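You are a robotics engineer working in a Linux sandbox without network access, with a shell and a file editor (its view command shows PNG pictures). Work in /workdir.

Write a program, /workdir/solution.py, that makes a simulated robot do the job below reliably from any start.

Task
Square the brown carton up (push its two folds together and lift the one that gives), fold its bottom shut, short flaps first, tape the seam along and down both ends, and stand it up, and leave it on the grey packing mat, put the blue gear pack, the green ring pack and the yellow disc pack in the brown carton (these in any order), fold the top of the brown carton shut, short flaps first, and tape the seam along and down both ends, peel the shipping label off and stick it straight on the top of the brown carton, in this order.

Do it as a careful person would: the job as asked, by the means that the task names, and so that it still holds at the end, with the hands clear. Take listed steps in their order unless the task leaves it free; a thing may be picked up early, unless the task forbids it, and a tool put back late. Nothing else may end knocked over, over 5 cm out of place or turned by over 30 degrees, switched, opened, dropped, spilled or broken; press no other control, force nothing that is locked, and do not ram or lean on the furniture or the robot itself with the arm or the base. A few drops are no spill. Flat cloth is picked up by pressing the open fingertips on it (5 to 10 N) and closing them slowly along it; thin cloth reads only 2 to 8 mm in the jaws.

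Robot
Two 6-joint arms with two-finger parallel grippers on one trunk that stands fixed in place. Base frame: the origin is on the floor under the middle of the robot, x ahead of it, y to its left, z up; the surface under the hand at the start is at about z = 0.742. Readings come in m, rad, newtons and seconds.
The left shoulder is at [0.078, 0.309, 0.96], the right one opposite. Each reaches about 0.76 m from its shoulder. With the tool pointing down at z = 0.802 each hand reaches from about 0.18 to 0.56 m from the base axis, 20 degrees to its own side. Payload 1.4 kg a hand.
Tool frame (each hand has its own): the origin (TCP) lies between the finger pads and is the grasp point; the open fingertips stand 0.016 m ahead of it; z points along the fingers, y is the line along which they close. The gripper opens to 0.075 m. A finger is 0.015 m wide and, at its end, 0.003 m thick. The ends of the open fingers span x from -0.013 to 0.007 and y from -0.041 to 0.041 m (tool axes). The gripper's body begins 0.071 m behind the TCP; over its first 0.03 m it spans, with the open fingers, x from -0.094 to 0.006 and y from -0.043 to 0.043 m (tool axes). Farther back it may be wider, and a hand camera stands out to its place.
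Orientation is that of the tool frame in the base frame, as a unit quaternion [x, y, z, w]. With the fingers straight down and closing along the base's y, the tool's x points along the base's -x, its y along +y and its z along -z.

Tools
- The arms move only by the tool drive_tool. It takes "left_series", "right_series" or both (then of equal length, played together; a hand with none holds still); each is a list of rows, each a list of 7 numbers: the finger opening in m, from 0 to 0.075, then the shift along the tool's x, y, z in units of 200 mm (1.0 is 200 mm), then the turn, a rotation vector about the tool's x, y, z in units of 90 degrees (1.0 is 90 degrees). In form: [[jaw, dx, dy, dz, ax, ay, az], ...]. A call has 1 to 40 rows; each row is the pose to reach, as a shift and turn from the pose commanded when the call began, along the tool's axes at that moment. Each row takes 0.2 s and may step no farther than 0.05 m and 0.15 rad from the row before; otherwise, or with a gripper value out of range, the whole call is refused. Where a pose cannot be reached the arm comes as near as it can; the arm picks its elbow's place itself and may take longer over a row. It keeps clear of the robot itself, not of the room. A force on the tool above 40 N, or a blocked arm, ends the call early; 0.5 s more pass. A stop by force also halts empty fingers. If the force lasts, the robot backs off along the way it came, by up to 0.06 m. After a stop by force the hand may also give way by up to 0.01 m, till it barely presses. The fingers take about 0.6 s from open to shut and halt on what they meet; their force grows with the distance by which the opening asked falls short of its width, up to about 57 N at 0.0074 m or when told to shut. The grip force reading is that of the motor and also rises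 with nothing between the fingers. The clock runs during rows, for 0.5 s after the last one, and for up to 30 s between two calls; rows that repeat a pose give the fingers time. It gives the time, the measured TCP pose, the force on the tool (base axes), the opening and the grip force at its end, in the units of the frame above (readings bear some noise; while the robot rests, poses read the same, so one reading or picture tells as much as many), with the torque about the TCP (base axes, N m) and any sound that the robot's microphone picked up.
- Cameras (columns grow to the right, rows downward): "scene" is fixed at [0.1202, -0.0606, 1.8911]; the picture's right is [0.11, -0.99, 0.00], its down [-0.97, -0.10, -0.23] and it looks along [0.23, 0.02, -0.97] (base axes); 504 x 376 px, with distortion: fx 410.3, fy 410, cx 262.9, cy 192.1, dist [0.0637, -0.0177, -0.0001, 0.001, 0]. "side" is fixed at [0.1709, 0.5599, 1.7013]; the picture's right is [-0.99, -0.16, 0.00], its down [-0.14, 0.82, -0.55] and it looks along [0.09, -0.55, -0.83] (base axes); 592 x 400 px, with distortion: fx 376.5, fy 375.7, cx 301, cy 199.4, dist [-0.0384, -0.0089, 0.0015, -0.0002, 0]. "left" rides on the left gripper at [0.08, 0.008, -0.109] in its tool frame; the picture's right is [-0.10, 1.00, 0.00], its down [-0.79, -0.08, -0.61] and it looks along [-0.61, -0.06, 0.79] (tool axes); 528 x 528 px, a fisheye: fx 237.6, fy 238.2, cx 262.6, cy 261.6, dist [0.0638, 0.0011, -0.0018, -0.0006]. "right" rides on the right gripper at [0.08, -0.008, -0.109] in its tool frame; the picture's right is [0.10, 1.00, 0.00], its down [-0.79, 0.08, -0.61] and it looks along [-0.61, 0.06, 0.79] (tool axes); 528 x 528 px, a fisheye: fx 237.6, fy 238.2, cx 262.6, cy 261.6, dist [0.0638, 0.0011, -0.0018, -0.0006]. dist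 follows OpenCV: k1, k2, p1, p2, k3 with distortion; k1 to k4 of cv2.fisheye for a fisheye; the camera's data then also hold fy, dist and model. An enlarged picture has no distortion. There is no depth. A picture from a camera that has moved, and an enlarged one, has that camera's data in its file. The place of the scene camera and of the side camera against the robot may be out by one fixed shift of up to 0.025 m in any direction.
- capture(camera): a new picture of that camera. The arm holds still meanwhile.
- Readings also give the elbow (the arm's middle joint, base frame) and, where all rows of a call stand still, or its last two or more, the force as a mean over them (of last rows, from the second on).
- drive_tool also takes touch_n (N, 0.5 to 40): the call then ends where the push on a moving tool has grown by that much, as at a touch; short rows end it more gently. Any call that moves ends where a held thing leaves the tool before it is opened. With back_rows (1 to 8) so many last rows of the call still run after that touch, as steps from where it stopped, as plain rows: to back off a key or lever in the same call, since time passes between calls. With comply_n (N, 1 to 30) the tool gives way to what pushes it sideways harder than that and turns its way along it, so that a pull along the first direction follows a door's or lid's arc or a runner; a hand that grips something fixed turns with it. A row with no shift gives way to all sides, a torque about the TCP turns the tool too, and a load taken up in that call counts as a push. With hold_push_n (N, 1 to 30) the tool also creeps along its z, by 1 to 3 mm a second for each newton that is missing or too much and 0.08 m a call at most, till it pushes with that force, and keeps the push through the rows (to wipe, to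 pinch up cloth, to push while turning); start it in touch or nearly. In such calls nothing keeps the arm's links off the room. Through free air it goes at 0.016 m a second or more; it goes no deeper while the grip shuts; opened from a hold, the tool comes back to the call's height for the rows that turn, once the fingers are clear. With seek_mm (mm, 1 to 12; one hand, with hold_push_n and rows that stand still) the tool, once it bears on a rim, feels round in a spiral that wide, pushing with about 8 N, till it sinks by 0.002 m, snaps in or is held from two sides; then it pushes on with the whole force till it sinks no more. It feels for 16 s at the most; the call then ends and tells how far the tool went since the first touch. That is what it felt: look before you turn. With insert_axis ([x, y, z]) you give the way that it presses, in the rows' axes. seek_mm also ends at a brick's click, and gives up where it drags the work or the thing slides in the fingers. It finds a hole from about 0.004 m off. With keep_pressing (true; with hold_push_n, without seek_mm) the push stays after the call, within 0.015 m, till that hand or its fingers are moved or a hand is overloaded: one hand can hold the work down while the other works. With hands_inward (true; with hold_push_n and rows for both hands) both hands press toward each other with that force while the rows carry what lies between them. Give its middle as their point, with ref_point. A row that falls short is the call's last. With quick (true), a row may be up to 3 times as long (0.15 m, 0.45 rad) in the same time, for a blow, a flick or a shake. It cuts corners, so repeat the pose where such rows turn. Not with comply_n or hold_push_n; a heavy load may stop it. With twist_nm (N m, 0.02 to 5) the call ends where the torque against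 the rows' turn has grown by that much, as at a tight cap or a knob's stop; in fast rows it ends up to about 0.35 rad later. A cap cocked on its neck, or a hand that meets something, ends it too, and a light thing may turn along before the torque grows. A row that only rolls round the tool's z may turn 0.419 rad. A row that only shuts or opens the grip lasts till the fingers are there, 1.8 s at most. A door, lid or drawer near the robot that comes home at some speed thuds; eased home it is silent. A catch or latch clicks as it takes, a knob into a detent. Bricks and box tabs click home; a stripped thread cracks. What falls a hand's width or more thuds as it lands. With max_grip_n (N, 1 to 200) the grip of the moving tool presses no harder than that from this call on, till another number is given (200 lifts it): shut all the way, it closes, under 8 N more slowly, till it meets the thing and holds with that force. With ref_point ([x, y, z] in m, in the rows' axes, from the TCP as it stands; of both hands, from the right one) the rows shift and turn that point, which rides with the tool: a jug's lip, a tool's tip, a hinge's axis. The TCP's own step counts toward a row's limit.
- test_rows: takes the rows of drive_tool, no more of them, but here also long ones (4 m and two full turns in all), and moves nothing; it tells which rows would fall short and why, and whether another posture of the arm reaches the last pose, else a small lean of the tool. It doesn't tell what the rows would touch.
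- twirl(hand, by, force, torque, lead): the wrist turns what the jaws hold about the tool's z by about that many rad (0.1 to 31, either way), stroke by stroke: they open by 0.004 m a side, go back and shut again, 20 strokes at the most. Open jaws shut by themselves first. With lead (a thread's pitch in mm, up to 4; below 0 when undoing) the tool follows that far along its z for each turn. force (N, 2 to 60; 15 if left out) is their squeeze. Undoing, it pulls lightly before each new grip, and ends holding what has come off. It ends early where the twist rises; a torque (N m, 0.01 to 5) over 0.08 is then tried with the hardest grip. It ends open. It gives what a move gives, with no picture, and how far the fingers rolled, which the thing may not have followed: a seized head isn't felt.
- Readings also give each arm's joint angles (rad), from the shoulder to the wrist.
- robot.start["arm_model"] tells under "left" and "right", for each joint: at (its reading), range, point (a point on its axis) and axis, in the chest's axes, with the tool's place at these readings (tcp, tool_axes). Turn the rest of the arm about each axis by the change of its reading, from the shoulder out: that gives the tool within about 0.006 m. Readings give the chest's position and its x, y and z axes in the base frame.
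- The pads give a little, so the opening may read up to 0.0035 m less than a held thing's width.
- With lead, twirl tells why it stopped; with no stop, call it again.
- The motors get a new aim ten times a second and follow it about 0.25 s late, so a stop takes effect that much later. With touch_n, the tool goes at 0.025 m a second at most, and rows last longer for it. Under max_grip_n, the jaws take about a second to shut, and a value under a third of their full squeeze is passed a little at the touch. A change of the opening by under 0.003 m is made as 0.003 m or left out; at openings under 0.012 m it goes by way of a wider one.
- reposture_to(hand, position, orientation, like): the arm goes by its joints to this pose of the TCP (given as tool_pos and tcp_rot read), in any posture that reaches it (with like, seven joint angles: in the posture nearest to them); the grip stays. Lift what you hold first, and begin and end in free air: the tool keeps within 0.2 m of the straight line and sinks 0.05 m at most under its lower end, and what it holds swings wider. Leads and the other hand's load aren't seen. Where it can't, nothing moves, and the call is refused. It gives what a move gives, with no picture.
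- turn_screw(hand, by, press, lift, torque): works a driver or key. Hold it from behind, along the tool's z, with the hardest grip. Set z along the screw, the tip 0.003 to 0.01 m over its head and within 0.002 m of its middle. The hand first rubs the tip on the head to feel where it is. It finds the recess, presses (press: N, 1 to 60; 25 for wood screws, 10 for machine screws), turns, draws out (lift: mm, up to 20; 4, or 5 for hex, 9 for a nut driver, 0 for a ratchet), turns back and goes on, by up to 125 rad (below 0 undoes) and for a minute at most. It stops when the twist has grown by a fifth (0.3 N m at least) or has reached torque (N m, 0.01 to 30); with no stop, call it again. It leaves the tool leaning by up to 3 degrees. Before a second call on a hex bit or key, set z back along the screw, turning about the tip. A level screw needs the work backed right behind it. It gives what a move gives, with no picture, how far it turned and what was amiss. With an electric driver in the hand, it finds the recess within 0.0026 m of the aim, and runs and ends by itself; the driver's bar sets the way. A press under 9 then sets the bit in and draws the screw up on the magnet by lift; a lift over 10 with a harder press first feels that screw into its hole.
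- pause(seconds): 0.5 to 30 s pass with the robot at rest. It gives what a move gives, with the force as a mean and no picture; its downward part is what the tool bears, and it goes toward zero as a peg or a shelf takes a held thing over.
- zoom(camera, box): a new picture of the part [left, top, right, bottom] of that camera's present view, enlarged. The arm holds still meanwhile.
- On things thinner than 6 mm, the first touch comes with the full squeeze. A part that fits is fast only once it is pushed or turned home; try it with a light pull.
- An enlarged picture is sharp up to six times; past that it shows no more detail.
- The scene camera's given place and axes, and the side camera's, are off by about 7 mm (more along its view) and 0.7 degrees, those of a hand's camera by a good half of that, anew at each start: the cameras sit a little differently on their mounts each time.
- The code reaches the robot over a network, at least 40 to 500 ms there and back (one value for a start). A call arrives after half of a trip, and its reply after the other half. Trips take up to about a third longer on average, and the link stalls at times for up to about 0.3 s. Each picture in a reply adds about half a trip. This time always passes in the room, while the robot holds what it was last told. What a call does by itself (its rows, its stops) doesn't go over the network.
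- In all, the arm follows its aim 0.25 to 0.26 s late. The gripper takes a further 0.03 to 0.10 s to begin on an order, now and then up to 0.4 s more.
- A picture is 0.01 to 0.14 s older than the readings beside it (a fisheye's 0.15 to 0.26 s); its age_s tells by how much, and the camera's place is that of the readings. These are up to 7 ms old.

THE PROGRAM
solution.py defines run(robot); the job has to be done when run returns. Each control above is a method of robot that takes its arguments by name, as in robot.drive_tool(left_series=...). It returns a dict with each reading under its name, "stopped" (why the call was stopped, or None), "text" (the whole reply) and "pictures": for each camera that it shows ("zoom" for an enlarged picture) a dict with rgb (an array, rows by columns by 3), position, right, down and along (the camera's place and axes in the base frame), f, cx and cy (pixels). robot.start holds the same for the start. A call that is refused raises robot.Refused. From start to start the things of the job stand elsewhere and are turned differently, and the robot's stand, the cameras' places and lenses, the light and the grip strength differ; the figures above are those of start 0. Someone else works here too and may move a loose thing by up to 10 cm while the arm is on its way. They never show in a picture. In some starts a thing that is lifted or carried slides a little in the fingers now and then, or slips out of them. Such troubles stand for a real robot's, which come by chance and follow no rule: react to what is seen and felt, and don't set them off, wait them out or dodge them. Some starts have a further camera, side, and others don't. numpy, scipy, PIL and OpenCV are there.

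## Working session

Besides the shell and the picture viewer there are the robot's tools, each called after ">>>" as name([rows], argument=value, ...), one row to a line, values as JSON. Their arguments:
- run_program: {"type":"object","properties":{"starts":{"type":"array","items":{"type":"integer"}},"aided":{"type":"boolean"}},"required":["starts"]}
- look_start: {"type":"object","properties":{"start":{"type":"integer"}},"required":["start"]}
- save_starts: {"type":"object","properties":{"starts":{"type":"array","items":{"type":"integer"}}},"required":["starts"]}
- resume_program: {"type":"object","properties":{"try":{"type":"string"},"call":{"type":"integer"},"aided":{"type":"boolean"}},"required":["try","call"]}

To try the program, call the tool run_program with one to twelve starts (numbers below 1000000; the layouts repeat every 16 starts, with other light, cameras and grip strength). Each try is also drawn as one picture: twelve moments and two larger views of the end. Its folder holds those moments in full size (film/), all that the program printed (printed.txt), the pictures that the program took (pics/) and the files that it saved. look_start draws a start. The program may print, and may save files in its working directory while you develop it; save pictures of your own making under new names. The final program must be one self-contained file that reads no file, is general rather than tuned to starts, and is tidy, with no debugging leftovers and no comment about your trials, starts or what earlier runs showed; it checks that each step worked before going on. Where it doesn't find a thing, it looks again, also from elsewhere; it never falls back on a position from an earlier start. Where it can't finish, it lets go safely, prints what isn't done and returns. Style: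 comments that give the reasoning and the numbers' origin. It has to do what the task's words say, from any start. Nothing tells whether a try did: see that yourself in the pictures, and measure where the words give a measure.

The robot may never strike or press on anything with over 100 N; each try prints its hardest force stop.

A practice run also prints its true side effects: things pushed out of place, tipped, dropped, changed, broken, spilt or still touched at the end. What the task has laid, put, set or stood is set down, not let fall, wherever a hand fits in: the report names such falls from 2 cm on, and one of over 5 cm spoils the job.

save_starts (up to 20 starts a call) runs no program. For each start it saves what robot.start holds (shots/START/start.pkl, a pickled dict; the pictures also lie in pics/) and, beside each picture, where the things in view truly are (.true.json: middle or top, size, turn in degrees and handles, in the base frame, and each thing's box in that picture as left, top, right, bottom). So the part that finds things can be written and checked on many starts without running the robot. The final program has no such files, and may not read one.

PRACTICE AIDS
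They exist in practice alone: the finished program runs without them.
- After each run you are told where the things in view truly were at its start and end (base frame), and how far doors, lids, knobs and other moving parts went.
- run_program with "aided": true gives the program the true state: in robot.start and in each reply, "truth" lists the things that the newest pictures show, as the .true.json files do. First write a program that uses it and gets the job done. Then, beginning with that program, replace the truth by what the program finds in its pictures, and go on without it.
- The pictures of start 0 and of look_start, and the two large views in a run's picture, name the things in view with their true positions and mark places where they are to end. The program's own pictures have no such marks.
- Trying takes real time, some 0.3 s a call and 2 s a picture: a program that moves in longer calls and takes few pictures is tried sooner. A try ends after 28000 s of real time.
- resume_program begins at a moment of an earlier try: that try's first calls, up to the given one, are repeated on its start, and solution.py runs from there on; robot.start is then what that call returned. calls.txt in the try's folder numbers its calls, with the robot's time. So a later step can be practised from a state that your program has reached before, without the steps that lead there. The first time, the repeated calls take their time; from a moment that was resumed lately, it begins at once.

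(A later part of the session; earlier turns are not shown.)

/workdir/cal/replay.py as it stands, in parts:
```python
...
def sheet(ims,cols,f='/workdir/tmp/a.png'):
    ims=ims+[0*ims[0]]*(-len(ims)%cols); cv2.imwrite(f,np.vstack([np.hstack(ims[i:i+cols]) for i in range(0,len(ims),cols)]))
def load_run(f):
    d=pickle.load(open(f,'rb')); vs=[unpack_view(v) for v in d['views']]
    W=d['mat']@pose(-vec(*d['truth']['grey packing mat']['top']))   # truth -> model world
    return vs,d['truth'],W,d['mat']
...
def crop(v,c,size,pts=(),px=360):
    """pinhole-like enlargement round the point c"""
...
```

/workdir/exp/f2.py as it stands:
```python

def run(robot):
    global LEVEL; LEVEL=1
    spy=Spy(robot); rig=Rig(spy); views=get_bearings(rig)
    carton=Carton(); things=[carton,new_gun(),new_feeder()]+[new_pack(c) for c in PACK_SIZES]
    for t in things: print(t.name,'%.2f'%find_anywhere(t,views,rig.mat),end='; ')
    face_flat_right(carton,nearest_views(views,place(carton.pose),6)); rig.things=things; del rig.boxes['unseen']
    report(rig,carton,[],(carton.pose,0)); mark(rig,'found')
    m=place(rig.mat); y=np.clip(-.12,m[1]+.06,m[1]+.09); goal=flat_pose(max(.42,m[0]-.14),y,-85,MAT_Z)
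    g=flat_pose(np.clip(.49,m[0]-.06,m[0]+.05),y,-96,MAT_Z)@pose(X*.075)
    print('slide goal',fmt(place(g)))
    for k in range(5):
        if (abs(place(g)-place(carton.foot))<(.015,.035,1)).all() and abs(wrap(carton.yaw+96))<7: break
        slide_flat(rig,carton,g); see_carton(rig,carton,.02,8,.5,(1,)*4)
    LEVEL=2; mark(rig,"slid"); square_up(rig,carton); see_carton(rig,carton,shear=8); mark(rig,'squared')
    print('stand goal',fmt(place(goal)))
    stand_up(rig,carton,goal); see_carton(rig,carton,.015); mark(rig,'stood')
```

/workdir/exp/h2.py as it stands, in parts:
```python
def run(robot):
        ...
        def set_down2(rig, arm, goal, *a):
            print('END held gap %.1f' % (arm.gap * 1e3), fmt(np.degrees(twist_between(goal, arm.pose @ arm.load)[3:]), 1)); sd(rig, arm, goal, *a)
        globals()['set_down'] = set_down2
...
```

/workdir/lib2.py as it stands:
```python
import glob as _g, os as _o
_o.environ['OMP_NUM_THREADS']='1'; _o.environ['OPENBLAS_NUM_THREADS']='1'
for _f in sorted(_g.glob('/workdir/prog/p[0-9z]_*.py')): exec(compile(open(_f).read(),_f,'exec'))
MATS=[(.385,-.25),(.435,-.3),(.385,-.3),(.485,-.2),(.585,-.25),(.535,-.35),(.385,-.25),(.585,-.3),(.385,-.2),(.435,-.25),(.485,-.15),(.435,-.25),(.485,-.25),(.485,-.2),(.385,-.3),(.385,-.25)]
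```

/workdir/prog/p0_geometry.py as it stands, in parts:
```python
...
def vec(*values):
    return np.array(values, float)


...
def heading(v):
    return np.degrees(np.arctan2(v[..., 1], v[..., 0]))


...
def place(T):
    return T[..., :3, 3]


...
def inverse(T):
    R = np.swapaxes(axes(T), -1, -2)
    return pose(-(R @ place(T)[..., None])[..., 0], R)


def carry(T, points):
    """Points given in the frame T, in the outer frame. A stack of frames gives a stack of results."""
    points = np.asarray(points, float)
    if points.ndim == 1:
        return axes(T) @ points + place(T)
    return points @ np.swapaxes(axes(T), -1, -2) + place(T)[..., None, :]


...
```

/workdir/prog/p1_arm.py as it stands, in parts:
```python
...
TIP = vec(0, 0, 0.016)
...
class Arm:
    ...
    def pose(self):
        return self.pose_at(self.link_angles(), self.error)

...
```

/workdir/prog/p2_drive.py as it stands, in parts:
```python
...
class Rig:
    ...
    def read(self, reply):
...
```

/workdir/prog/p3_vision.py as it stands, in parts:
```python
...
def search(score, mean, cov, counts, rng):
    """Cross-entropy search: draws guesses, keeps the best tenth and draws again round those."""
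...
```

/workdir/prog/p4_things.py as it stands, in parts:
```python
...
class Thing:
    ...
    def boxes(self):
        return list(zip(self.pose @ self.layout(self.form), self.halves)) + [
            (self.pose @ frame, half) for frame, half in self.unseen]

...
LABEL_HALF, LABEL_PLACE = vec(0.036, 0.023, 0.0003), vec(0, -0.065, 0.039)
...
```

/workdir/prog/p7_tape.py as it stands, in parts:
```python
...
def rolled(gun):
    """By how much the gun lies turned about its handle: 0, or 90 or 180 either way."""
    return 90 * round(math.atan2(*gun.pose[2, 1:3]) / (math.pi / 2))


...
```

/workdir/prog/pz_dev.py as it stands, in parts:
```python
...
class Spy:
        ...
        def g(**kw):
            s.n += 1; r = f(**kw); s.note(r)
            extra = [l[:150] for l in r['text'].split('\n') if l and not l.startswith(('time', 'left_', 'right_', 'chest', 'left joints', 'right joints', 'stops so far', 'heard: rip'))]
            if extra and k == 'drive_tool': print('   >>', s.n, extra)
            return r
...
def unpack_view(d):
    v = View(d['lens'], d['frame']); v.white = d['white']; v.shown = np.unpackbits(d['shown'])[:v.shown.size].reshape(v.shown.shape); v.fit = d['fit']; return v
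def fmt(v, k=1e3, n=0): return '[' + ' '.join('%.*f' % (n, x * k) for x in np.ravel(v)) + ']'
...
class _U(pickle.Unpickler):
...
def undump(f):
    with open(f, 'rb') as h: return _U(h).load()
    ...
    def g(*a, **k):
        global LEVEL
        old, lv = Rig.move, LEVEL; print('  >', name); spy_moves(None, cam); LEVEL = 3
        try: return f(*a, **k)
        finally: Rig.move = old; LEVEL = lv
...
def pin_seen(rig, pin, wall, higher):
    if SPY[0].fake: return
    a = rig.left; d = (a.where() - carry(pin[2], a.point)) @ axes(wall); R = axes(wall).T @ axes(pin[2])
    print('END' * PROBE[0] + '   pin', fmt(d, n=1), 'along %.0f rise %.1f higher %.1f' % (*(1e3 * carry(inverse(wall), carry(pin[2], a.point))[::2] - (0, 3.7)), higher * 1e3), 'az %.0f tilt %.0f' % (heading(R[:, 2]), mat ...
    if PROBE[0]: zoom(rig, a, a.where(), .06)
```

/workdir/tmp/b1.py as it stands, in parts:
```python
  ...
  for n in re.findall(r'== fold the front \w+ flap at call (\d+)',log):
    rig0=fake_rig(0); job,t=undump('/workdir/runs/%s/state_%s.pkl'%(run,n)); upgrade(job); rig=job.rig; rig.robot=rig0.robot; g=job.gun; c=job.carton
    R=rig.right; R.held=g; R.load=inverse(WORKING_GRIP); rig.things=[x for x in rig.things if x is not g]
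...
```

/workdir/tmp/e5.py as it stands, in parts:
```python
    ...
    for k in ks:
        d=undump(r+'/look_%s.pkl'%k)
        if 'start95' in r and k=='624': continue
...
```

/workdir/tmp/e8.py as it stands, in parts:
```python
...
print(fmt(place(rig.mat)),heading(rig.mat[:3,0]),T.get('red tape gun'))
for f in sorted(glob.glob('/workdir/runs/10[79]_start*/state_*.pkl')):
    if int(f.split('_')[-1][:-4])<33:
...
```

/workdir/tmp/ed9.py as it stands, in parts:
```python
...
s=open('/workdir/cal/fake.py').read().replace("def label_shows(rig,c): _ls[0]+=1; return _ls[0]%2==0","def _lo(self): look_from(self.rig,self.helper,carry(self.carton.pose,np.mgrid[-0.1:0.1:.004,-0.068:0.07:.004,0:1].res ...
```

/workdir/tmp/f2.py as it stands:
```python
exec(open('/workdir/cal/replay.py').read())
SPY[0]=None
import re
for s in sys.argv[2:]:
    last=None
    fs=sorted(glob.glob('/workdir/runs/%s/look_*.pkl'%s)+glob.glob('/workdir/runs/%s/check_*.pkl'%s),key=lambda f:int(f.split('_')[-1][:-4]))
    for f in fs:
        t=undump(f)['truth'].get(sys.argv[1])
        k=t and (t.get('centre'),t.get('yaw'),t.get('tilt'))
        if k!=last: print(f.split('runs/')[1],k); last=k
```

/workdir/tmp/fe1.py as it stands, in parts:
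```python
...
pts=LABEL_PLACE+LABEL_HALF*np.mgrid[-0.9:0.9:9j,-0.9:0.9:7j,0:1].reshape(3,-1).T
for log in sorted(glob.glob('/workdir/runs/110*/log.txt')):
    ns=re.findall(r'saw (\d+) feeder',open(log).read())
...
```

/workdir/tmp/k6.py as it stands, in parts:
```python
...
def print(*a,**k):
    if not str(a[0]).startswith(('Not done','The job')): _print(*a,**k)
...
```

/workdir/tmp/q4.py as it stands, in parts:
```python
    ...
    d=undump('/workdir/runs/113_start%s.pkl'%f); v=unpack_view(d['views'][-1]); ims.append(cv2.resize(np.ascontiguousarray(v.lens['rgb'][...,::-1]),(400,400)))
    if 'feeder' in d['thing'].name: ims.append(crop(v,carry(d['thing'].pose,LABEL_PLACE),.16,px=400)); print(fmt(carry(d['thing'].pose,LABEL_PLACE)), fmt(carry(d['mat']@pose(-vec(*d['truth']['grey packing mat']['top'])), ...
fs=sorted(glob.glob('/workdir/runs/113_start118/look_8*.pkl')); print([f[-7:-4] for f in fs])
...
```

View /workdir/tmp/a.png

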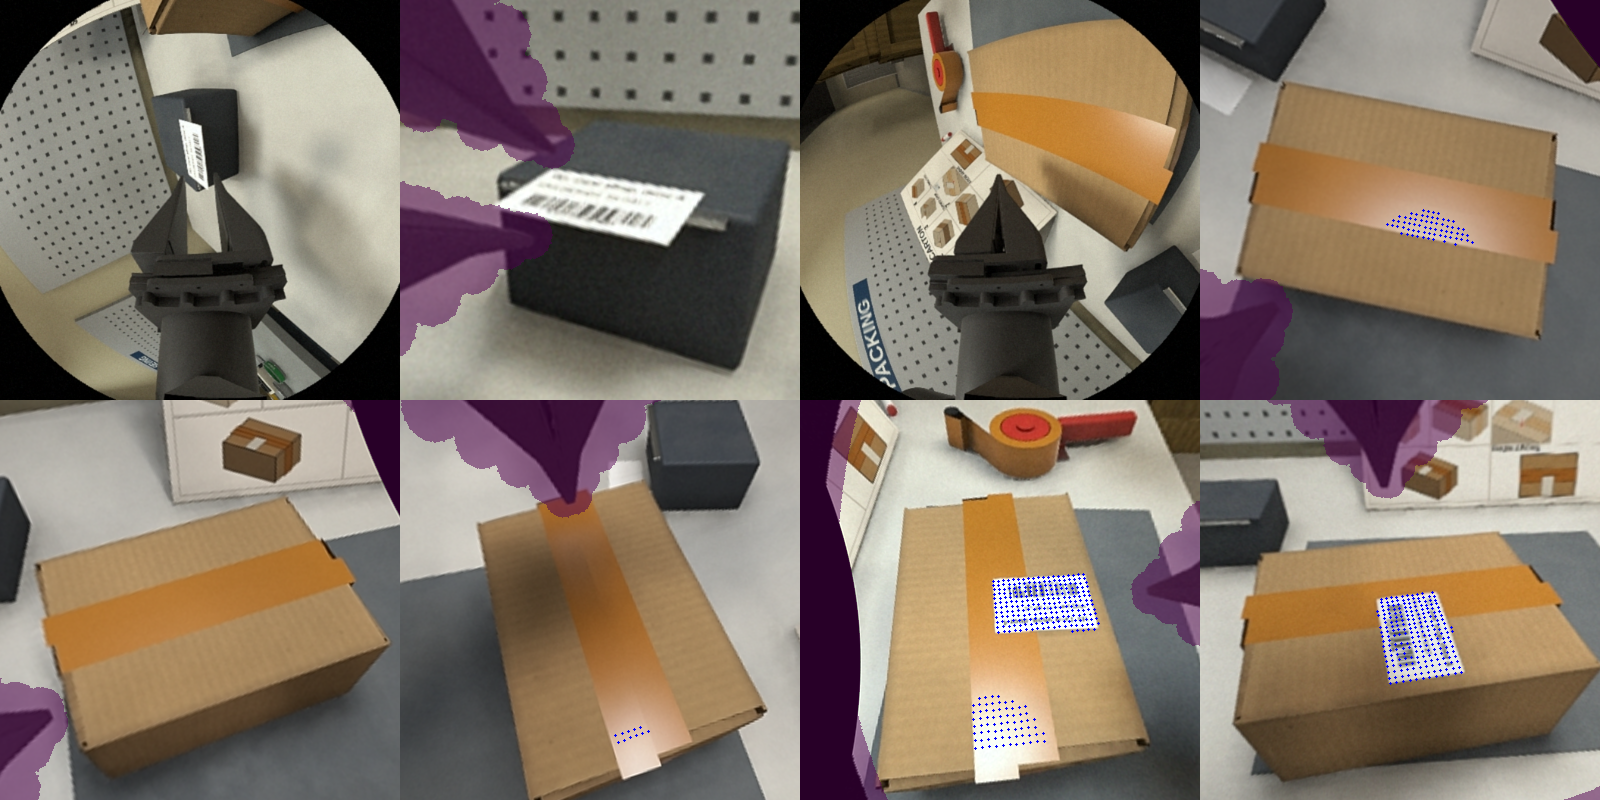

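```bash
cd /workdir; cat > tmp/q5.py <<'E'
exec(open('/workdir/cal/replay.py').read())
ims=[]
for d0 in sorted(glob.glob('/workdir/runs/113_start*')):
    m=re.search(r'== peeled at call (\d+).*\n\s+saw (\d+)',open(d0+'/log.txt').read())
    if not m: continue
    job,t=undump(d0+'/state_%s.pkl'%m.group(1)); L=job.labelling; d=undump(d0+'/look_%s.pkl'%m.group(2)); v=unpack_view(d['views'][-1])
    im=np.ascontiguousarray(v.lens['rgb'][130:330,150:350,::-1]); im=cv2.resize(im,(260,260)); cv2.putText(im,d0[-3:],(4,16),0,.6,(0,255,255),2); ims.append(im)
    lab=job.feeder.pose@pose(LABEL_PLACE); T=inverse(lab)@L.way[1]; tl=d['truth'].get('shipping label'); W=d['mat']@pose(-vec(*d['truth']['grey packing mat']['top']))
    t0=undump(sorted(glob.glob(d0+'/state_*.pkl'),key=os.path.getmtime)[0])[1]['shipping label']
    print(d0[-3:],L.arm.name[0],'tip',fmt(carry(T,TIP)),'az %.0f tilt %.0f'%(heading(T[:3,2])-90,math.degrees(math.acos(-T[2,2]))),'cam side %.0f'%np.sign(T[0,0]),'label err',fmt(carry(inverse(lab),carry(W,vec(*t0['centre'])))),'gap %.1f'%(L.arm.gap*1e3), 'from tip',fmt(carry(inverse(job.carton.pose@L.lay)@np.eye(4),carry(W,vec(*tl['centre']))-.04*Z)))
sheet(ims,6)
E
python3 tmp/q5.py; sed -n '/== fold the front bottom/,$p' runs/113_start124/log.txt | grep -v "^    [0-9h]\|err \[" | cut -c1-150 | head -24; python3 tmp/f2.py 'red tape gun' 113_start124 | cut -c1-100 | tail -9
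```

```text
112 l tip [1 -11 1] az 2 tilt 60 cam side 1 label err [0 1 -1] gap 0.3 from tip [7 -3 32]
114 l tip [-7 -11 0] az 2 tilt 58 cam side 1 label err [-1 1 -2] gap 0.3 from tip [3 -8 27]
116 l tip [2 -12 -0] az -4 tilt 65 cam side 1 label err [1 1 -3] gap 0.2 from tip [-2 -6 24]
117 l tip [-8 -12 -1] az -2 tilt 65 cam side 1 label err [0 1 -3] gap 0.2 from tip [8 -9 25]
118 l tip [0 -11 -1] az -0 tilt 59 cam side 1 label err [1 1 -3] gap 0.0 from tip [-74 250 -79]
119 l tip [0 -8 2] az 2 tilt 61 cam side 1 label err [-1 3 1] gap 0.1 from tip [-5 -3 29]
120 l tip [-1 -13 -1] az -3 tilt 63 cam side 1 label err [0 -1 -3] gap 0.1 from tip [4 17 33]
122 l tip [-2 -13 -1] az -1 tilt 59 cam side 1 label err [1 0 -4] gap 0.2 from tip [5 -2 30]
125 l tip [2 -11 -0] az 6 tilt 60 cam side -1 label err [-1 1 -2] gap 0.4 from tip [2 -1 26]
126 r tip [-10 -10 0] az -30 tilt 76 cam side -1 label err [-0 2 -2] gap 0.2 from tip [-4 6 31]
127 r tip [-14 -12 1] az -29 tilt 75 cam side -1 label err [1 3 -3] gap 0.3 from tip [-6 5 34]
== fold the front bottom flap at call 218, t 387, real 561
  saw 221 gun 0.85 [471 -592 769] yaw 10.1 [] moved [1 1 -0] [0.1 0.1 -0.2]
  saw 223 gun 0.64 [469 -591 770] yaw 10.5 [] moved [-2 1 1] [0.0 0.2 0.4]
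  saw 230 gun 0.69 [-59 18 25] yaw 179.7 [] moved [0 -1 -1] [-0.1 0.3 -0.1]
  saw 240 gun 0.86 [386 -571 770] yaw 46.6 [] moved [0 2 1] [-0.0 -0.3 -0.2]
  saw 242 gun 0.93 [385 -571 770] yaw 46.4 [] moved [-1 -0 1] [0.2 -0.1 -0.3]
  saw 249 gun 0.50 [47 -20 6] yaw 0.2 [] moved [1 -1 0] [-0.0 -0.4 0.3]
   plan r draw the tape 0.29 [100 62 -1] 5:T3#103=-4
    check 252 0.76 0.50 [-1 -0 0]
   watch 262 l[-3 -4 2][-0 2 18] bbf=90 fbf=90 lbf=92 rbf=93 btf=2 ftf=-0 ltf=0 rtf=-0 bw=93 lw=87 rw=88
  saw 263 gun 0.09 [49 -20 6] yaw 0.2 [] moved [1 -0 0] [-0.0 -0.3 -0.0]
   no rip wall
   >> 273 ['stopped in row 4 (right hand): the held thing left the tool; the commanded pose is now the measured one']
Trouble with the step 'tape the bottom': a move was cut short (stopped in row 4 (right hand): the held thing left the tool; the commanded pose is now 
  saw 284 carton 0.80 [437 -165 869] yaw -81.4 [88 50 90 54 91 0 1 1 0] moved [3 0 -1] [0.1 -0.3 0.6]
    check 287 0.87 0.87 [-0 -1 1]
  saw 297 carton 0.84 [441 -164 870] yaw -84.7 [88 50 90 54 91 0 1 1 -1] moved [1 1 1] [0.1 0.2 0.8]
   fits [0.30 0.28 0.23 0.32]
   fits [0.25 0.26 0.53 0.60]
   fits [0.27 0.41 0.50 0.37]
Trouble with the step 'tape the bottom': the gun is not to be seen.
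   fits [0.22 0.25 0.43 0.34]
   fits [0.31 0.22 0.28 0.24]
   fits [0.27 0.30 0.53 0.63]
113_start124/look_240.pkl ([0.386, -0.569, 0.769], 46.0, 0)
113_start124/look_249.pkl ([0.382, -0.573, 0.811], 46.0, 1)
113_start124/check_252.pkl ([0.476, -0.375, 0.893], 148.0, 86)
113_start124/look_263.pkl ([0.476, -0.375, 0.893], 149.0, 87)
113_start124/look_284.pkl ([0.565, -0.511, 0.79], 137.0, 93)
113_start124/look_367.pkl ([0.564, -0.513, 0.79], 136.0, 93)
113_start124/look_387.pkl ([0.56, -0.515, 0.79], 133.0, 92)
113_start124/look_406.pkl ([0.557, -0.518, 0.79], 130.0, 91)
113_start124/look_426.pkl ([0.554, -0.52, 0.789], 126.0, 90)
```

View /workdir/tmp/a.png

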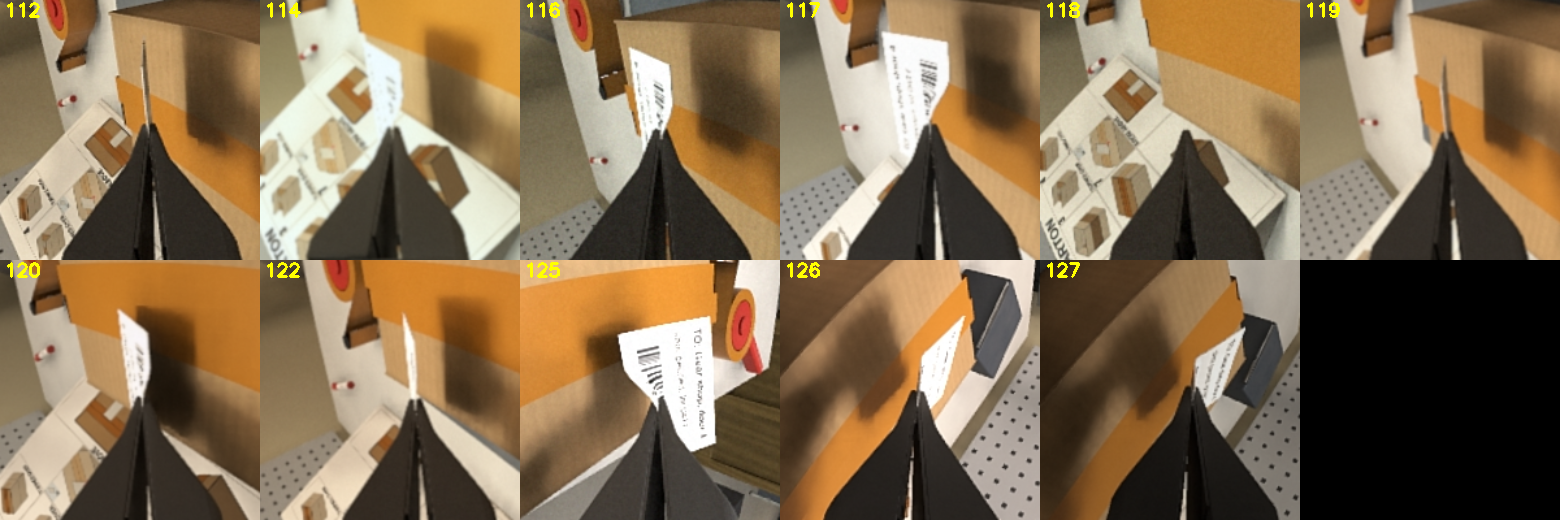

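```bash
cd /workdir; grep -n "saw.*gun\|plan\|Trouble" runs/113_start124/log.txt | tail -16 | cut -c1-140; cat > tmp/q6.py <<'E'
exec(open('/workdir/cal/replay.py').read())
ims=[]
for f in sys.argv[1:]:
    d=undump('/workdir/runs/%s.pkl'%f); v=unpack_view(d['views'][-1]); g=d['thing']
    if g.name!='gun': print(f,g.name); continue
    P=np.vstack([carry(F,h*np.array(list(itertools.product((-1,1),repeat=3)))) for F,h in g.boxes()])
    print(f,'rolled',rolled(g),'slope %.0f'%math.degrees(math.asin(g.pose[2,0])),'roll %.0f'%math.degrees(math.atan2(*g.pose[2,1:3])),fmt(place(g.pose)),d['truth']['red tape gun'])
    ims.append(crop(v,carry(g.pose,vec(-.02,0,0)),.3,[(P,(255,0,0))],px=400))
sheet(ims,4)
E
ls runs/113_start124/look_3*.pkl | tr '\n' ' ' | sed 's/runs.113_start124.//g'; python3 tmp/q6.py 113_start124/look_{334,336,367,387} 2>&1 | cut -c1-330; sed -n '/^def pick_up/,/^def see_held/p;/^def new_gun/,/^def new_feeder/p' prog/p4_things.py; grep -n "HANDLE\b.*=\|ROLL\b.*=" prog/p4_things.py | head -3
```

```text
120:  saw 338 gun 0.84 [565 -514 790] yaw 136.8 [] moved [-1 -0 1] [0.3 0.1 -0.2]
121:Trouble with the step 'tape the bottom': the gun wasn't caught.
125:  saw 367 gun 0.79 [563 -518 789] yaw 135.3 [] moved [-2 -4 20] [75.9 -50.1 -17.9]
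126:   plan r move the gun 0.17 [-45 -17 -45 0 1 0 -1 -152 271 35 -114] 0:T3#75=3
127:  saw 369 gun 0.70 [567 -518 790] yaw 135.6 [] moved [4 -0 1] [0.2 -0.3 0.2]
128:Trouble with the step 'tape the bottom': the gun wasn't caught.
130:  saw 387 gun 0.78 [563 -516 790] yaw 133.2 [] moved [-3 2 21] [74.2 -52.1 -18.5]
131:  saw 389 gun 0.82 [561 -520 790] yaw 133.0 [] moved [-3 -4 0] [0.4 -0.0 -0.4]
132:Trouble with the step 'tape the bottom': the gun wasn't caught.
134:  saw 406 gun 0.87 [559 -520 789] yaw 129.5 [] moved [-2 0 20] [71.4 -55.7 -19.6]
135:  saw 408 gun 0.91 [558 -520 790] yaw 129.0 [] moved [-1 -1 1] [0.1 -0.1 -0.6]
136:Trouble with the step 'tape the bottom': the gun wasn't caught.
138:  saw 426 gun 0.91 [555 -521 790] yaw 127.0 [] moved [-2 -1 21] [67.8 -59.5 -18.3]
139:   plan r move the gun 0.28 [-46 -12 -45 0 1 0 -0 -139 1 45 -1] 0:T3#75=6 3:reach
140:  saw 428 gun 0.87 [556 -523 792] yaw 125.4 [] moved [0 -2 2] [-0.2 -0.1 -1.6]
141:Trouble with the step 'tape the bottom': the gun wasn't caught.
look_31.pkl look_33.pkl look_336.pkl look_338.pkl look_36.pkl look_367.pkl look_369.pkl look_387.pkl look_389.pkl Traceback (most recent call last):
  File "/workdir/tmp/q6.py", line 4, in <module>
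    d=undump('/workdir/runs/%s.pkl'%f); v=unpack_view(d['views'][-1]); g=d['thing']
  File "/workdir/prog/pz_dev.py", line 44, in undump
    with open(f, 'rb') as h: return _U(h).load()
         ~~~~^^^^^^^^^
FileNotFoundError: [Errno 2] No such file or directory: '/workdir/runs/113_start124/look_334.pkl'
def new_gun():
    roll = [("orange", pose(ROLL, turn(Z, angle)), vec(0.053, 0.0106, 0.024)) for angle in np.arange(8) * 22.5]
    spheres = np.vstack([np.c_[ROLL + turn(Z, np.arange(6) * 60) @ X * 0.028, np.full(6, 0.029)],
                         beads(HANDLE - X * 0.055, HANDLE + X * 0.055, 5, 0.017),
                         *(beads(ROLLER + Z * z, vec(0.1, -0.025, z), 3, 0.015) for z in (-0.016, 0.016))])
    return Thing("gun", roll + [("red", pose(HANDLE), vec(0.064, 0.0095, 0.0155))], TABLE_Z + 0.029,
                 unseen=[(pose((0.12, -0.04, 0)), vec(0.033, 0.023, 0.029))], mass=0.38, spheres=spheres)


def new_feeder():
def pick_up(rig, arm, thing, grip, opening, widths, squeeze=200, snug=np.eye(4)):
    """Takes a thing at the tool pose `grip`, where it has one of the `widths` or one between them, and lifts it a
    little. `snug` is the turn that the shutting jaws give it, in its own frame."""
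    arm.point = TIP
    rig.travel(arm, poised(grip), opening)
    grip = confirm(rig, arm, thing) @ grip
    rig.settle(arm, blend(grip, poised(grip), 0.55), 0.002)
    rig.settle(arm, grip, 0.002, step=0.012)
    rig.set_jaw(arm, 0, max_grip_n=squeeze)
    if not np.min(widths) - 0.006 < arm.gap < np.max(widths) + 0.006:
        rig.set_jaw(arm, opening)
        rig.move({arm: poised(grip)})
        raise Mishap(f"the {thing.name} wasn't caught")
    rig.things.remove(thing)
    arm.held, arm.load, arm.source = thing, inverse(arm.pose) @ thing.pose @ snug, (thing.pose, opening)
    rig.move({arm: blend(grip, poised(grip), 0.7)}, step=0.012, rest=1)
    see_held(rig, arm)


def see_held(rig, arm):
142:ROLL, ROLLER, HANDLE = vec(0.0368, 0.009, 0.001), vec(0.1415, -0.0505, 0), vec(-0.087, -0.018, 0)
```

View /workdir/tmp/a.png

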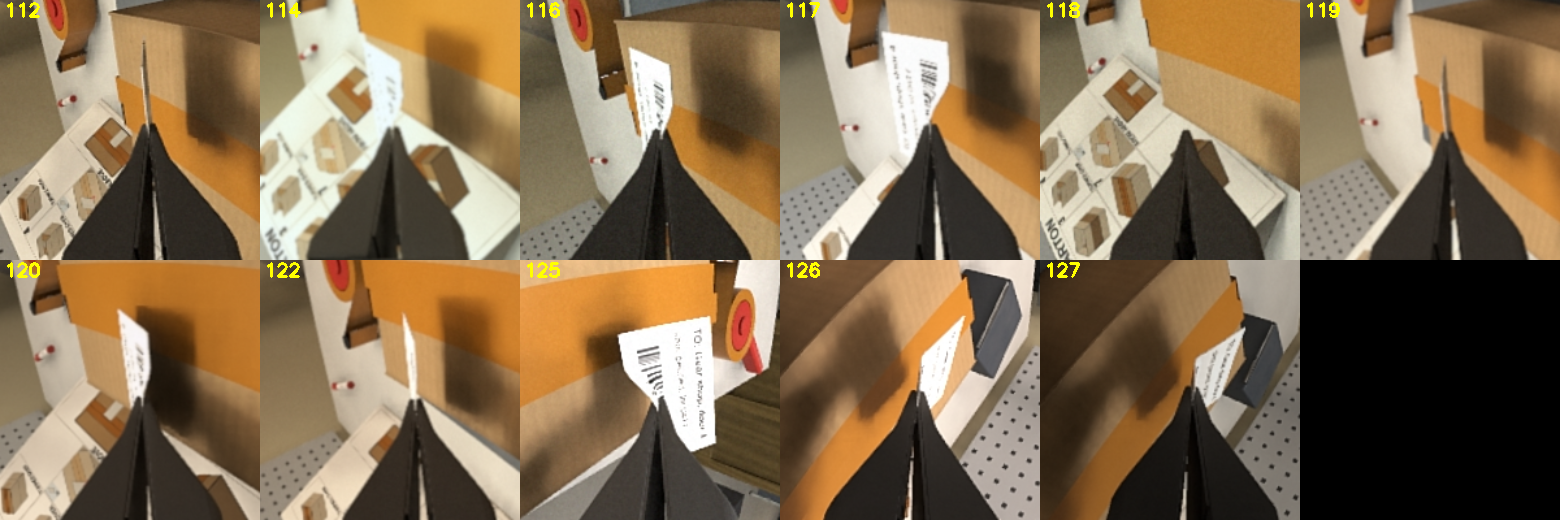

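```bash
cd /workdir; wc -l prog/*.py; cat prog/p8_fill.py
```

```text
   143 prog/p0_geometry.py
   319 prog/p1_arm.py
   229 prog/p2_drive.py
   377 prog/p3_vision.py
   481 prog/p4_things.py
   278 prog/p5_carton.py
   224 prog/p6_flaps.py
   310 prog/p7_tape.py
   290 prog/p8_fill.py
   359 prog/p9_job.py
   193 prog/pz_dev.py
  3203 total


# ---------------------------------------------------------------------------------------------------------
# The packs. The hand fits into the carton only straight down, lengthwise and within 0.009 m of its middle, and
# the short top flaps need both ends free. So the first long pack is pushed aside, the second one takes its
# place, and the small one goes on top of that.
# ---------------------------------------------------------------------------------------------------------
FLOOR = 0.007               # over the mat: two layers of flaps
PACK_OPENING, PACK_SQUEEZE = 0.066, 35
OVER_FLAPS = MAT_Z + 0.235  # a height of the TCP at which a held pack clears the open flaps


def pack_grip(pack, tilt=0, along=0):
    """In the pack's frame: the fingers close across its width and reach 0.014 m down its sides."""
    return holding(np.multiply.outer(along, X) + Z * (pack.halves[0, 2] - 0.014), attitude(0, tilt))


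def alike(pack, share):
    """One of the poses in which the pack would lie just as it does, for a share from 0 to 1."""
    count = 2 if pack.halves[0, 0] > 1.2 * pack.halves[0, 1] else 4
    return pack.pose @ pose(0 * Z, turn(Z, np.floor(share * count) * 360 / count))


def way_down(tools, lean):
    """From over the open flaps down to poses of the right hand. So high up, its wrist may have to lean outward."""
    outward = unit((place(tools) - ARM_BASE["right"]) * (1, 1, 0))
    tops = np.concatenate([(OVER_FLAPS - place(tools)[..., 2:]) * Z, np.cross(outward, Z) * np.radians(lean)[..., None]], -1)
    return np.stack([nudged(tools, tops * np.repeat(shares, 3)) for shares in ((1, 1), (0.65, 0.25), (0.3, 0), (0, 0))], -3)


def brushed(carton):
    """The carton's boxes, for a wrist that may brush the edges of the long flaps, which give."""
    return carton.posed(front=carton.angle("front") - 3, back=carton.angle("back") - 3).boxes()


def descend(rig, arm, top, bottom):
    """Goes down into the carton bit by bit, and up again if the wrist lands on the edge of a flap."""
    rig.settle(arm, top, 0.002, step=0.015)
    for T in blend(top, bottom, np.linspace(0, 1, 5)[1:, None]):
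        rig.move({arm: T}, step=0.012, least=2)
        if arm.lag()[2] < -0.012:
            rig.move({arm: top})
            raise Mishap("the wrist has met a flap")


def inside(carton, pack):
    """Where the pack lies in the carton (along, across, up), or None if it isn't in there."""
    at = carry(inverse(carton.foot), place(pack.pose))
    return at if (np.abs(at) < (LENGTH / 2, WIDTH / 2, 2 * SHORT_CREASE)).all() else None


def take_pack(rig, arm, pack, like, grip, snug=np.eye(4)):
    pack.pose = like
    widths = 2 * pack.halves[0, 1], 2 * np.abs(snug[1, :3]) @ pack.halves[0]
    pick_up(rig, arm, pack, like @ snug @ grip, PACK_OPENING, widths, PACK_SQUEEZE, snug)


def upright_grips(rig, pack, poses):
    """How well the right hand could take the pack from straight above at each of these poses."""
    grips = poses @ pack_grip(pack)
    return np.minimum(*(rig.freedom(rig.right, T, PACK_OPENING, but=[pack.name], beside=FAR_AWAY)
                        for T in (grips, poised(grips))))


def free_spots(rig, pack):
    """Poses on the table, the freest first: all of them, and those at which the right hand takes the pack upright."""
    near = max(0.25, rig.mat[0, 3] - 0.18)      # the table ends 0.23 m before the mat's middle
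    spots = flat_pose(*np.mgrid[near:near + 0.17:0.02, -0.08:0.24:0.02, 0:360:22.5].reshape(3, -1), pack.rest_z)
    gap = np.min([box_gaps(carry_spheres(spots, pack.spheres), box).min(1) for box in rig.obstacles([pack.name, "table"])], 0)
    spots = spots[np.argsort(-gap)][:max((gap > 0.025).sum(), 1)]
    return spots, spots[upright_grips(rig, pack, spots) > 0.6]


def bring_pack(rig, pack, spots):
    """A hand that tilts along the pack reaches farther. It brings the pack to one of the spots. If need be it also leans
    across it, by no more than lets both fingertips reach its sides; the pack then turns to lie flat in the jaws."""
    def make(share, tilt, along, lean, rank, way_round):
        likes, grips = alike(pack, share), pack_grip(pack, tilt, along * (pack.halves[0, 0] - 0.016))
        goals = spots[(rank * len(spots)).astype(int)] @ flat_pose(0, 0, 180 * (way_round > 0), 0)
        snugs = pose(0 * Z, turn(X, lean))
        way = np.stack([likes @ snugs @ grips, goals @ grips], 1)
        return np.concatenate([way, poised(way)], 1), likes, goals, grips, snugs

    def plan(option):
        lean, arm = option
        ranges = [(0, 1), (-35, 10, 60), (-1, 0, 1), (-lean, 0, lean), (0, 0, 0.999), (-1, 1)]
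        return arm, *rig.plan(arm, f"bring the {pack.name}", make, ranges, dict.fromkeys(range(4), {}),
                              gap=PACK_OPENING, but=[pack.name], beside=FAR_AWAY)

    arm, _, like, goal, grip, snug = first_of(plan, list(itertools.product((0, 20), rig.arms)))
    rig.park(rig.other(arm))
    take_pack(rig, arm, pack, like, grip, snug)
    rig.travel(arm, hovering(goal, 0.04) @ inverse(arm.load))
    set_down(rig, arm, goal, PACK_OPENING)


def lower_pack(rig, carton, across, floor):
    """Takes the held pack down through the middle of the opening, then over to `across`, and sets it down."""
    arm, pack = rig.right, rig.right.held
    opening = 2 * pack.halves[0, 1] + 0.007
    packs = [thing.name for thing in rig.things if thing.name.endswith("pack")]
    above = 0.005 * (floor == FLOOR)        # any deeper, the wrist would land on the edge of the front flap

    def make(way_round, along, middle, lean):
        # A pack that has sunk or tipped in the fingers touches down with its lowest corner.
        below = carry(arm.load, pack.halves[0] * list(itertools.product((-1, 1), repeat=3)))[:, 2].max()
        puts = pose(np.c_[along, middle, 0 * along + floor + below], attitude(180 * (way_round > 0), 0))
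        return way_down(carton.foot @ hovering(puts, 0.014), lean), carton.foot @ shifted(puts, np.outer(across - middle, Y))

    def plan():
        return rig.plan(arm, f"put the {pack.name} in", make, [(-1, 1), (-0.012, 0, 0.012), (-0.01, 0, 0.01), (0, 0, 30)],
                        dict.fromkeys(range(4), {}), gap=opening, but=["carton", *packs], touched=brushed(carton),
                        beside=FAR_AWAY)

    rig.travel(arm, plan()[0][0])
    see_held(rig, arm)
    confirm(rig, arm, carton)
    way, put = plan()
    arm.point = TIP
    rig.travel(arm, way[0])
    descend(rig, arm, way[1], blend(*way[2:], 0.6))
    rig.move({arm: hovering(put, 0.025)}, step=0.012)
    watch(rig, arm)  #dev
    set_down(rig, arm, put @ arm.load, opening, above)
    rig.move({arm: way[1::-1]}, step=0.02)


def look_inside(rig, carton, pack):
    """Looks from straight above, past the open flaps, and corrects the poses of the carton and of the pack."""
    arm = rig.right

    def make(azimuth, tilt, roll, height):
        tools = holding(carry(carton.foot, np.outer(height, Z)), attitude(azimuth, tilt, roll), camera_place(arm.name))
        return [only(in_sight(arm, tools, carton.corners()[:32]) > 0.95, tools[:, None])]

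    tools, = rig.plan(arm, "look into the carton", make, [(-180, 180), (0, 15, 45), (-180, 180), (0.3, 0.34, 0.4)], {0: {}})
    rig.travel(arm, tools[0])
    view, before = take_view(rig, arm), carton.pose
    carton.fit([view], np.r_[on_table(0.01, 4), np.full(9, 2)], reaches=(14, 10, 7, 5, 3))
    report(rig, carton, [view], (before, 0))  #dev
    pack.pose = carton.pose @ inverse(before) @ pack.pose
    old = pack.pose  #dev
    shift, yaw = (0.008, 8) if pack.share else (0.03, 45)       # one that has fallen in may lie anyhow
    pack.fit([view], np.r_[shift, shift, 0.003, np.radians([2, 2, yaw])], (1000, 300, 300))
    report(rig, pack, [view], (old, 0))  #dev


def push_aside(rig, carton, pack, side):
    """The shut fingertips go down beside the pack and push it to a long wall."""
    arm, (along, across, up) = rig.right, inside(carton, pack)
    behind, last = side * across - pack.halves[0, 1], WIDTH / 2 - 2 * pack.halves[0, 1]
    # 0.01 m above their end, where they meet the pack's edge, the fingers are 0.009 m thick on either side.
    track = np.array([(np.clip(along, -0.006, 0.006), side * b, up + pack.halves[0, 2] + z) for b, z in (
        (behind - 0.016, 0.01), (behind - 0.016, -0.01), (behind - 0.009, -0.01), (last - 0.009, -0.01), (last - 0.018, 0.01))])

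    def make(way_round, first, second, lean):
        leans = side * (np.outer(first, (1, 1, 1, 0, 0)) + np.outer(second, (0, 0, 0, 1, 1)))
        way = carton.foot @ holding(track, turn(X, leans) @ attitude(180 * (way_round > 0), 0)[:, None])
        return [np.concatenate([way_down(way[:, 0], lean), way[:, 1:-1], way_down(way[:, -1], lean)[:, ::-1]], 1)]

    way, = rig.plan(arm, f"push the {pack.name} aside", make, [(-1, 1), (-20, -5, 5), (-5, 0, 15), (0, 0, 30)],
                    dict.fromkeys((0, 1, 2, 4, 6, 9, 10), {}), 0.05, gap=0, but=["carton", pack.name],
                    touched=brushed(carton), beside=FAR_AWAY)
    arm.point = TIP
    rig.travel(arm, way[0], 0)
    descend(rig, arm, way[1], way[3])
    rig.settle(arm, way[3], 0.002)
    rig.move({arm: way[4:6]}, step=0.005)
    rig.move({arm: way[6]}, {arm: FRICTION * 9.81 * pack.mass * side * carton.pose[:3, 1]}, step=0.004, rest=3)
    watch(rig, arm)  #dev
    rig.move({arm: way[7:]}, {arm: np.zeros((4, 3))}, step=0.02, least=2)
    pack.pose = shifted(pack.pose, side * (last - behind) * carton.pose[:3, 1])


# ---------------------------------------------------------------------------------------------------------
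# The label. The leaflet shows it square to the seam, between the seam and a long edge.
# ---------------------------------------------------------------------------------------------------------
def see_feeder(rig, feeder):
    """But for its label, it looks much the same from all four sides."""
    others = [copy.copy(feeder) for _ in range(3)]
    for other, quarters in zip(others, (1, 2, 3)):
        other.pose = feeder.pose @ pose(0 * Z, turn(Z, 90 * quarters))
    see(rig, feeder, [rig.left], others=others)


class Labelling:
    """The plan to pinch the label where it sticks out of the feeder, peel it off and lay it on the carton. It clings
    to the lower finger, so the other hand's fingertip holds it down while that finger draws back."""

    def __init__(self, rig, feeder, carton, enough, arm):
        self.rig, self.arm, self.helper, self.feeder, self.carton = rig, arm, rig.other(arm), feeder, carton
        label = feeder.pose @ pose(LABEL_PLACE)

        def make(along, azimuth, tilt, side, across):
            pinches, roll = np.outer(along, X) - 0.012 * Y, 90 * np.sign(side)
            peel = label @ holding(pinches, attitude(90 + azimuth, tilt, roll))
            # As on the leaflet, it lies from the seam to a long edge. The fingers that lay it point toward the helper.
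            spots = carton.pose @ flat_pose(0, np.sign(across) * 0.036, MIRROR[arm.name] * 90, LONG_CREASE + THICK / 2)
            # The label curls a little toward the fingers, so these land 0.005 m nearer to its middle.
            lay = spots @ holding(pinches + vec(0, 0.005, 0.003), attitude(90 + azimuth, 55, roll))
            return np.stack([peel @ pose(-0.04 * Z), peel, shifted(peel, 0.03 * Z - 0.01 * label[:3, 1]),
                             shifted(peel, 0.08 * Z - 0.03 * label[:3, 1]), hovering(lay, 0.04), lay], 1), spots

        self.way, spot = rig.plan(
            arm, "peel the label", make, [(-0.02, 0, 0.02), (-30, 0, 30), (45, 60, 80), (-1, 1), (-1, 1)],
            {0: {}, 1: {"touched": feeder.boxes()[:1], "but": ["feeder"]}, 3: {}, 4: {},
             5: {"gap": 0, "touched": carton.boxes(), "but": ["carton"], "tip": 0.05}}, enough, gap=0.025, beside=FAR_AWAY)
        self.lay, self.spot = inverse(carton.pose) @ (self.way[5], spot)       # of the hand and the label, on the carton
        self.pinched = False
        self.plan_hold(self.way[5])

    def peel(self):
        rig, arm = self.rig, self.arm
        arm.point = TIP
        rig.park(self.helper)
        rig.travel(arm, self.way[0], 0.025)
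        way = confirm(rig, arm, self.feeder) @ self.way[:4]
        rig.settle(arm, way[1], step=0.01)
        rig.set_jaw(arm, 0, max_grip_n=200)
        self.pinched = True
        rig.move({arm: way[2]}, step=0.005)
        rig.move({arm: way[3]}, step=0.01)

    def plan_presses(self, spots, beside):
        def make(azimuth, tilt, roll):
            R = attitude(azimuth, tilt, roll)
            way = holding(carry(self.carton.pose @ self.spot, spots), R[:, None], leading(R, -Z)[:, None])
            return np.concatenate([hovering(way[:, :1], 0.02), way], 1), leading(R, -Z)

        return self.rig.plan(self.helper, "press the label", make, [(-180, 180), (0, 25, 68), (-180, 180)],
                             dict.fromkeys((0, 1, len(spots)), {}), gap=0, but=["carton"], touched=self.carton.boxes(),
                             beside=beside)

    def plan_hold(self, lay):
        """The helper presses the label just ahead of the fingers that lay it."""
        spheres, ahead = self.arm.spheres(self.arm.joints(lay)[0], 0.012), unit(lay[:3, 2] * (1, 1, 0))
        at = carry(inverse(self.carton.pose @ self.spot), carry(lay, TIP) + 0.021 * ahead)
        return self.plan_presses([at * (1, 1, 0)], spheres[norm(spheres[:, :3] - place(lay)) > 0.03])

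    def stick(self):
        rig, arm, helper = self.rig, self.arm, self.helper
        arm.point = TIP
        rig.park(helper)
        rig.travel(arm, hovering(self.carton.pose @ self.lay, 0.04), 0)
        confirm(rig, arm, self.carton)
        lay = self.carton.pose @ self.lay
        (press, helper.point), ahead = self.plan_hold(lay), unit(lay[:3, 2] * (1, 1, 0))
        rig.settle(arm, hovering(lay, 0.012), step=0.01)
        rig.move({arm: hovering(lay, 0.004)}, step=0.003, rest=1)
        rig.move({arm: lay}, {arm: -2 * Z}, step=0.003, rest=2)
        rig.travel(helper, press[0], 0)
        rig.move({helper: press[1]}, step=0.005)
        rig.move({helper: press[1]}, {helper: helper.bearable(-8 * Z)}, least=3, rest=1)
        note('   label push', fmt(helper.push, 1, 1))  #dev
        watch(rig, arm, helper)  #dev
        rig.move({arm: hovering(lay, 0.002)}, {arm: 0 * Z}, rest=1)
        self.pinched = False
        rig.set_jaw(arm, 0.012)
        rig.shift(arm, 0.003 * Z - 0.036 * ahead, step=0.003, rest=1)
        rig.shift(arm, 0.03 * Z - 0.03 * ahead, step=0.01)
        rig.move({helper: press[0]}, {helper: 0 * Z}, least=2)
        rig.park(arm)

    def smooth(self):
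        """Dabs the label down, from its middle to its corners."""
        rig, helper = self.rig, self.helper
        spots = [(x, y, 0) for x in (0, -0.026, 0.026) for y in (-0.013, 0.013)]
        presses, helper.point = self.plan_presses(spots, self.arm.body())
        rig.travel(helper, presses[0], 0)
        for T in presses[1:]:
            rig.move({helper: [hovering(T, 0.012), T, T, T, hovering(T, 0.012)]},
                     {helper: np.outer((0, 0, 1, 1, 0), helper.bearable(-8 * Z))}, step=0.008, least=2)

    def lies_on_carton(self):
        """Whether half a label's area or more of the carton's top shows white. The helper looks, since the other hand's
        camera would show a label that clings to its fingers."""
        cell, carton = 0.004, self.carton
        top = np.mgrid[-0.1:0.1:cell, -0.068:0.07:cell, 0:1].reshape(3, -1).T + Z * (LONG_CREASE + THICK / 2)
        self.rig.park(self.arm)
        view = look_from(self.rig, self.helper, carry(carton.pose, top[::20]), (0.18, 0.3), (55, 90))
        area = (view.shows(carry(carton.pose, top), "white") > 0).sum() * cell ** 2
        note('   white area %.2f' % (area / (4 * LABEL_HALF[0] * LABEL_HALF[1]))); report(self.rig, carton, [view], (carton.pose, 0))  #dev
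        return area > 0.5 * 4 * LABEL_HALF[0] * LABEL_HALF[1]

    def is_in_feeder(self):
        """Seen aslant from the front, the label shows white before the dark feeder."""
        points = carry(self.feeder.pose, LABEL_PLACE + LABEL_HALF * np.mgrid[-0.8:0.8:9j, -0.2:0.8:5j, 0:1].reshape(3, -1).T)
        view = look_from(self.rig, self.helper, points, (0.18, 0.3), (30, 60), facing=-self.feeder.pose[:3, 1])
        note('   label in feeder %.2f' % (view.shows(points, "white") > 0).mean())  #dev
        return (view.shows(points, "white") > 0).mean() > 0.3
```

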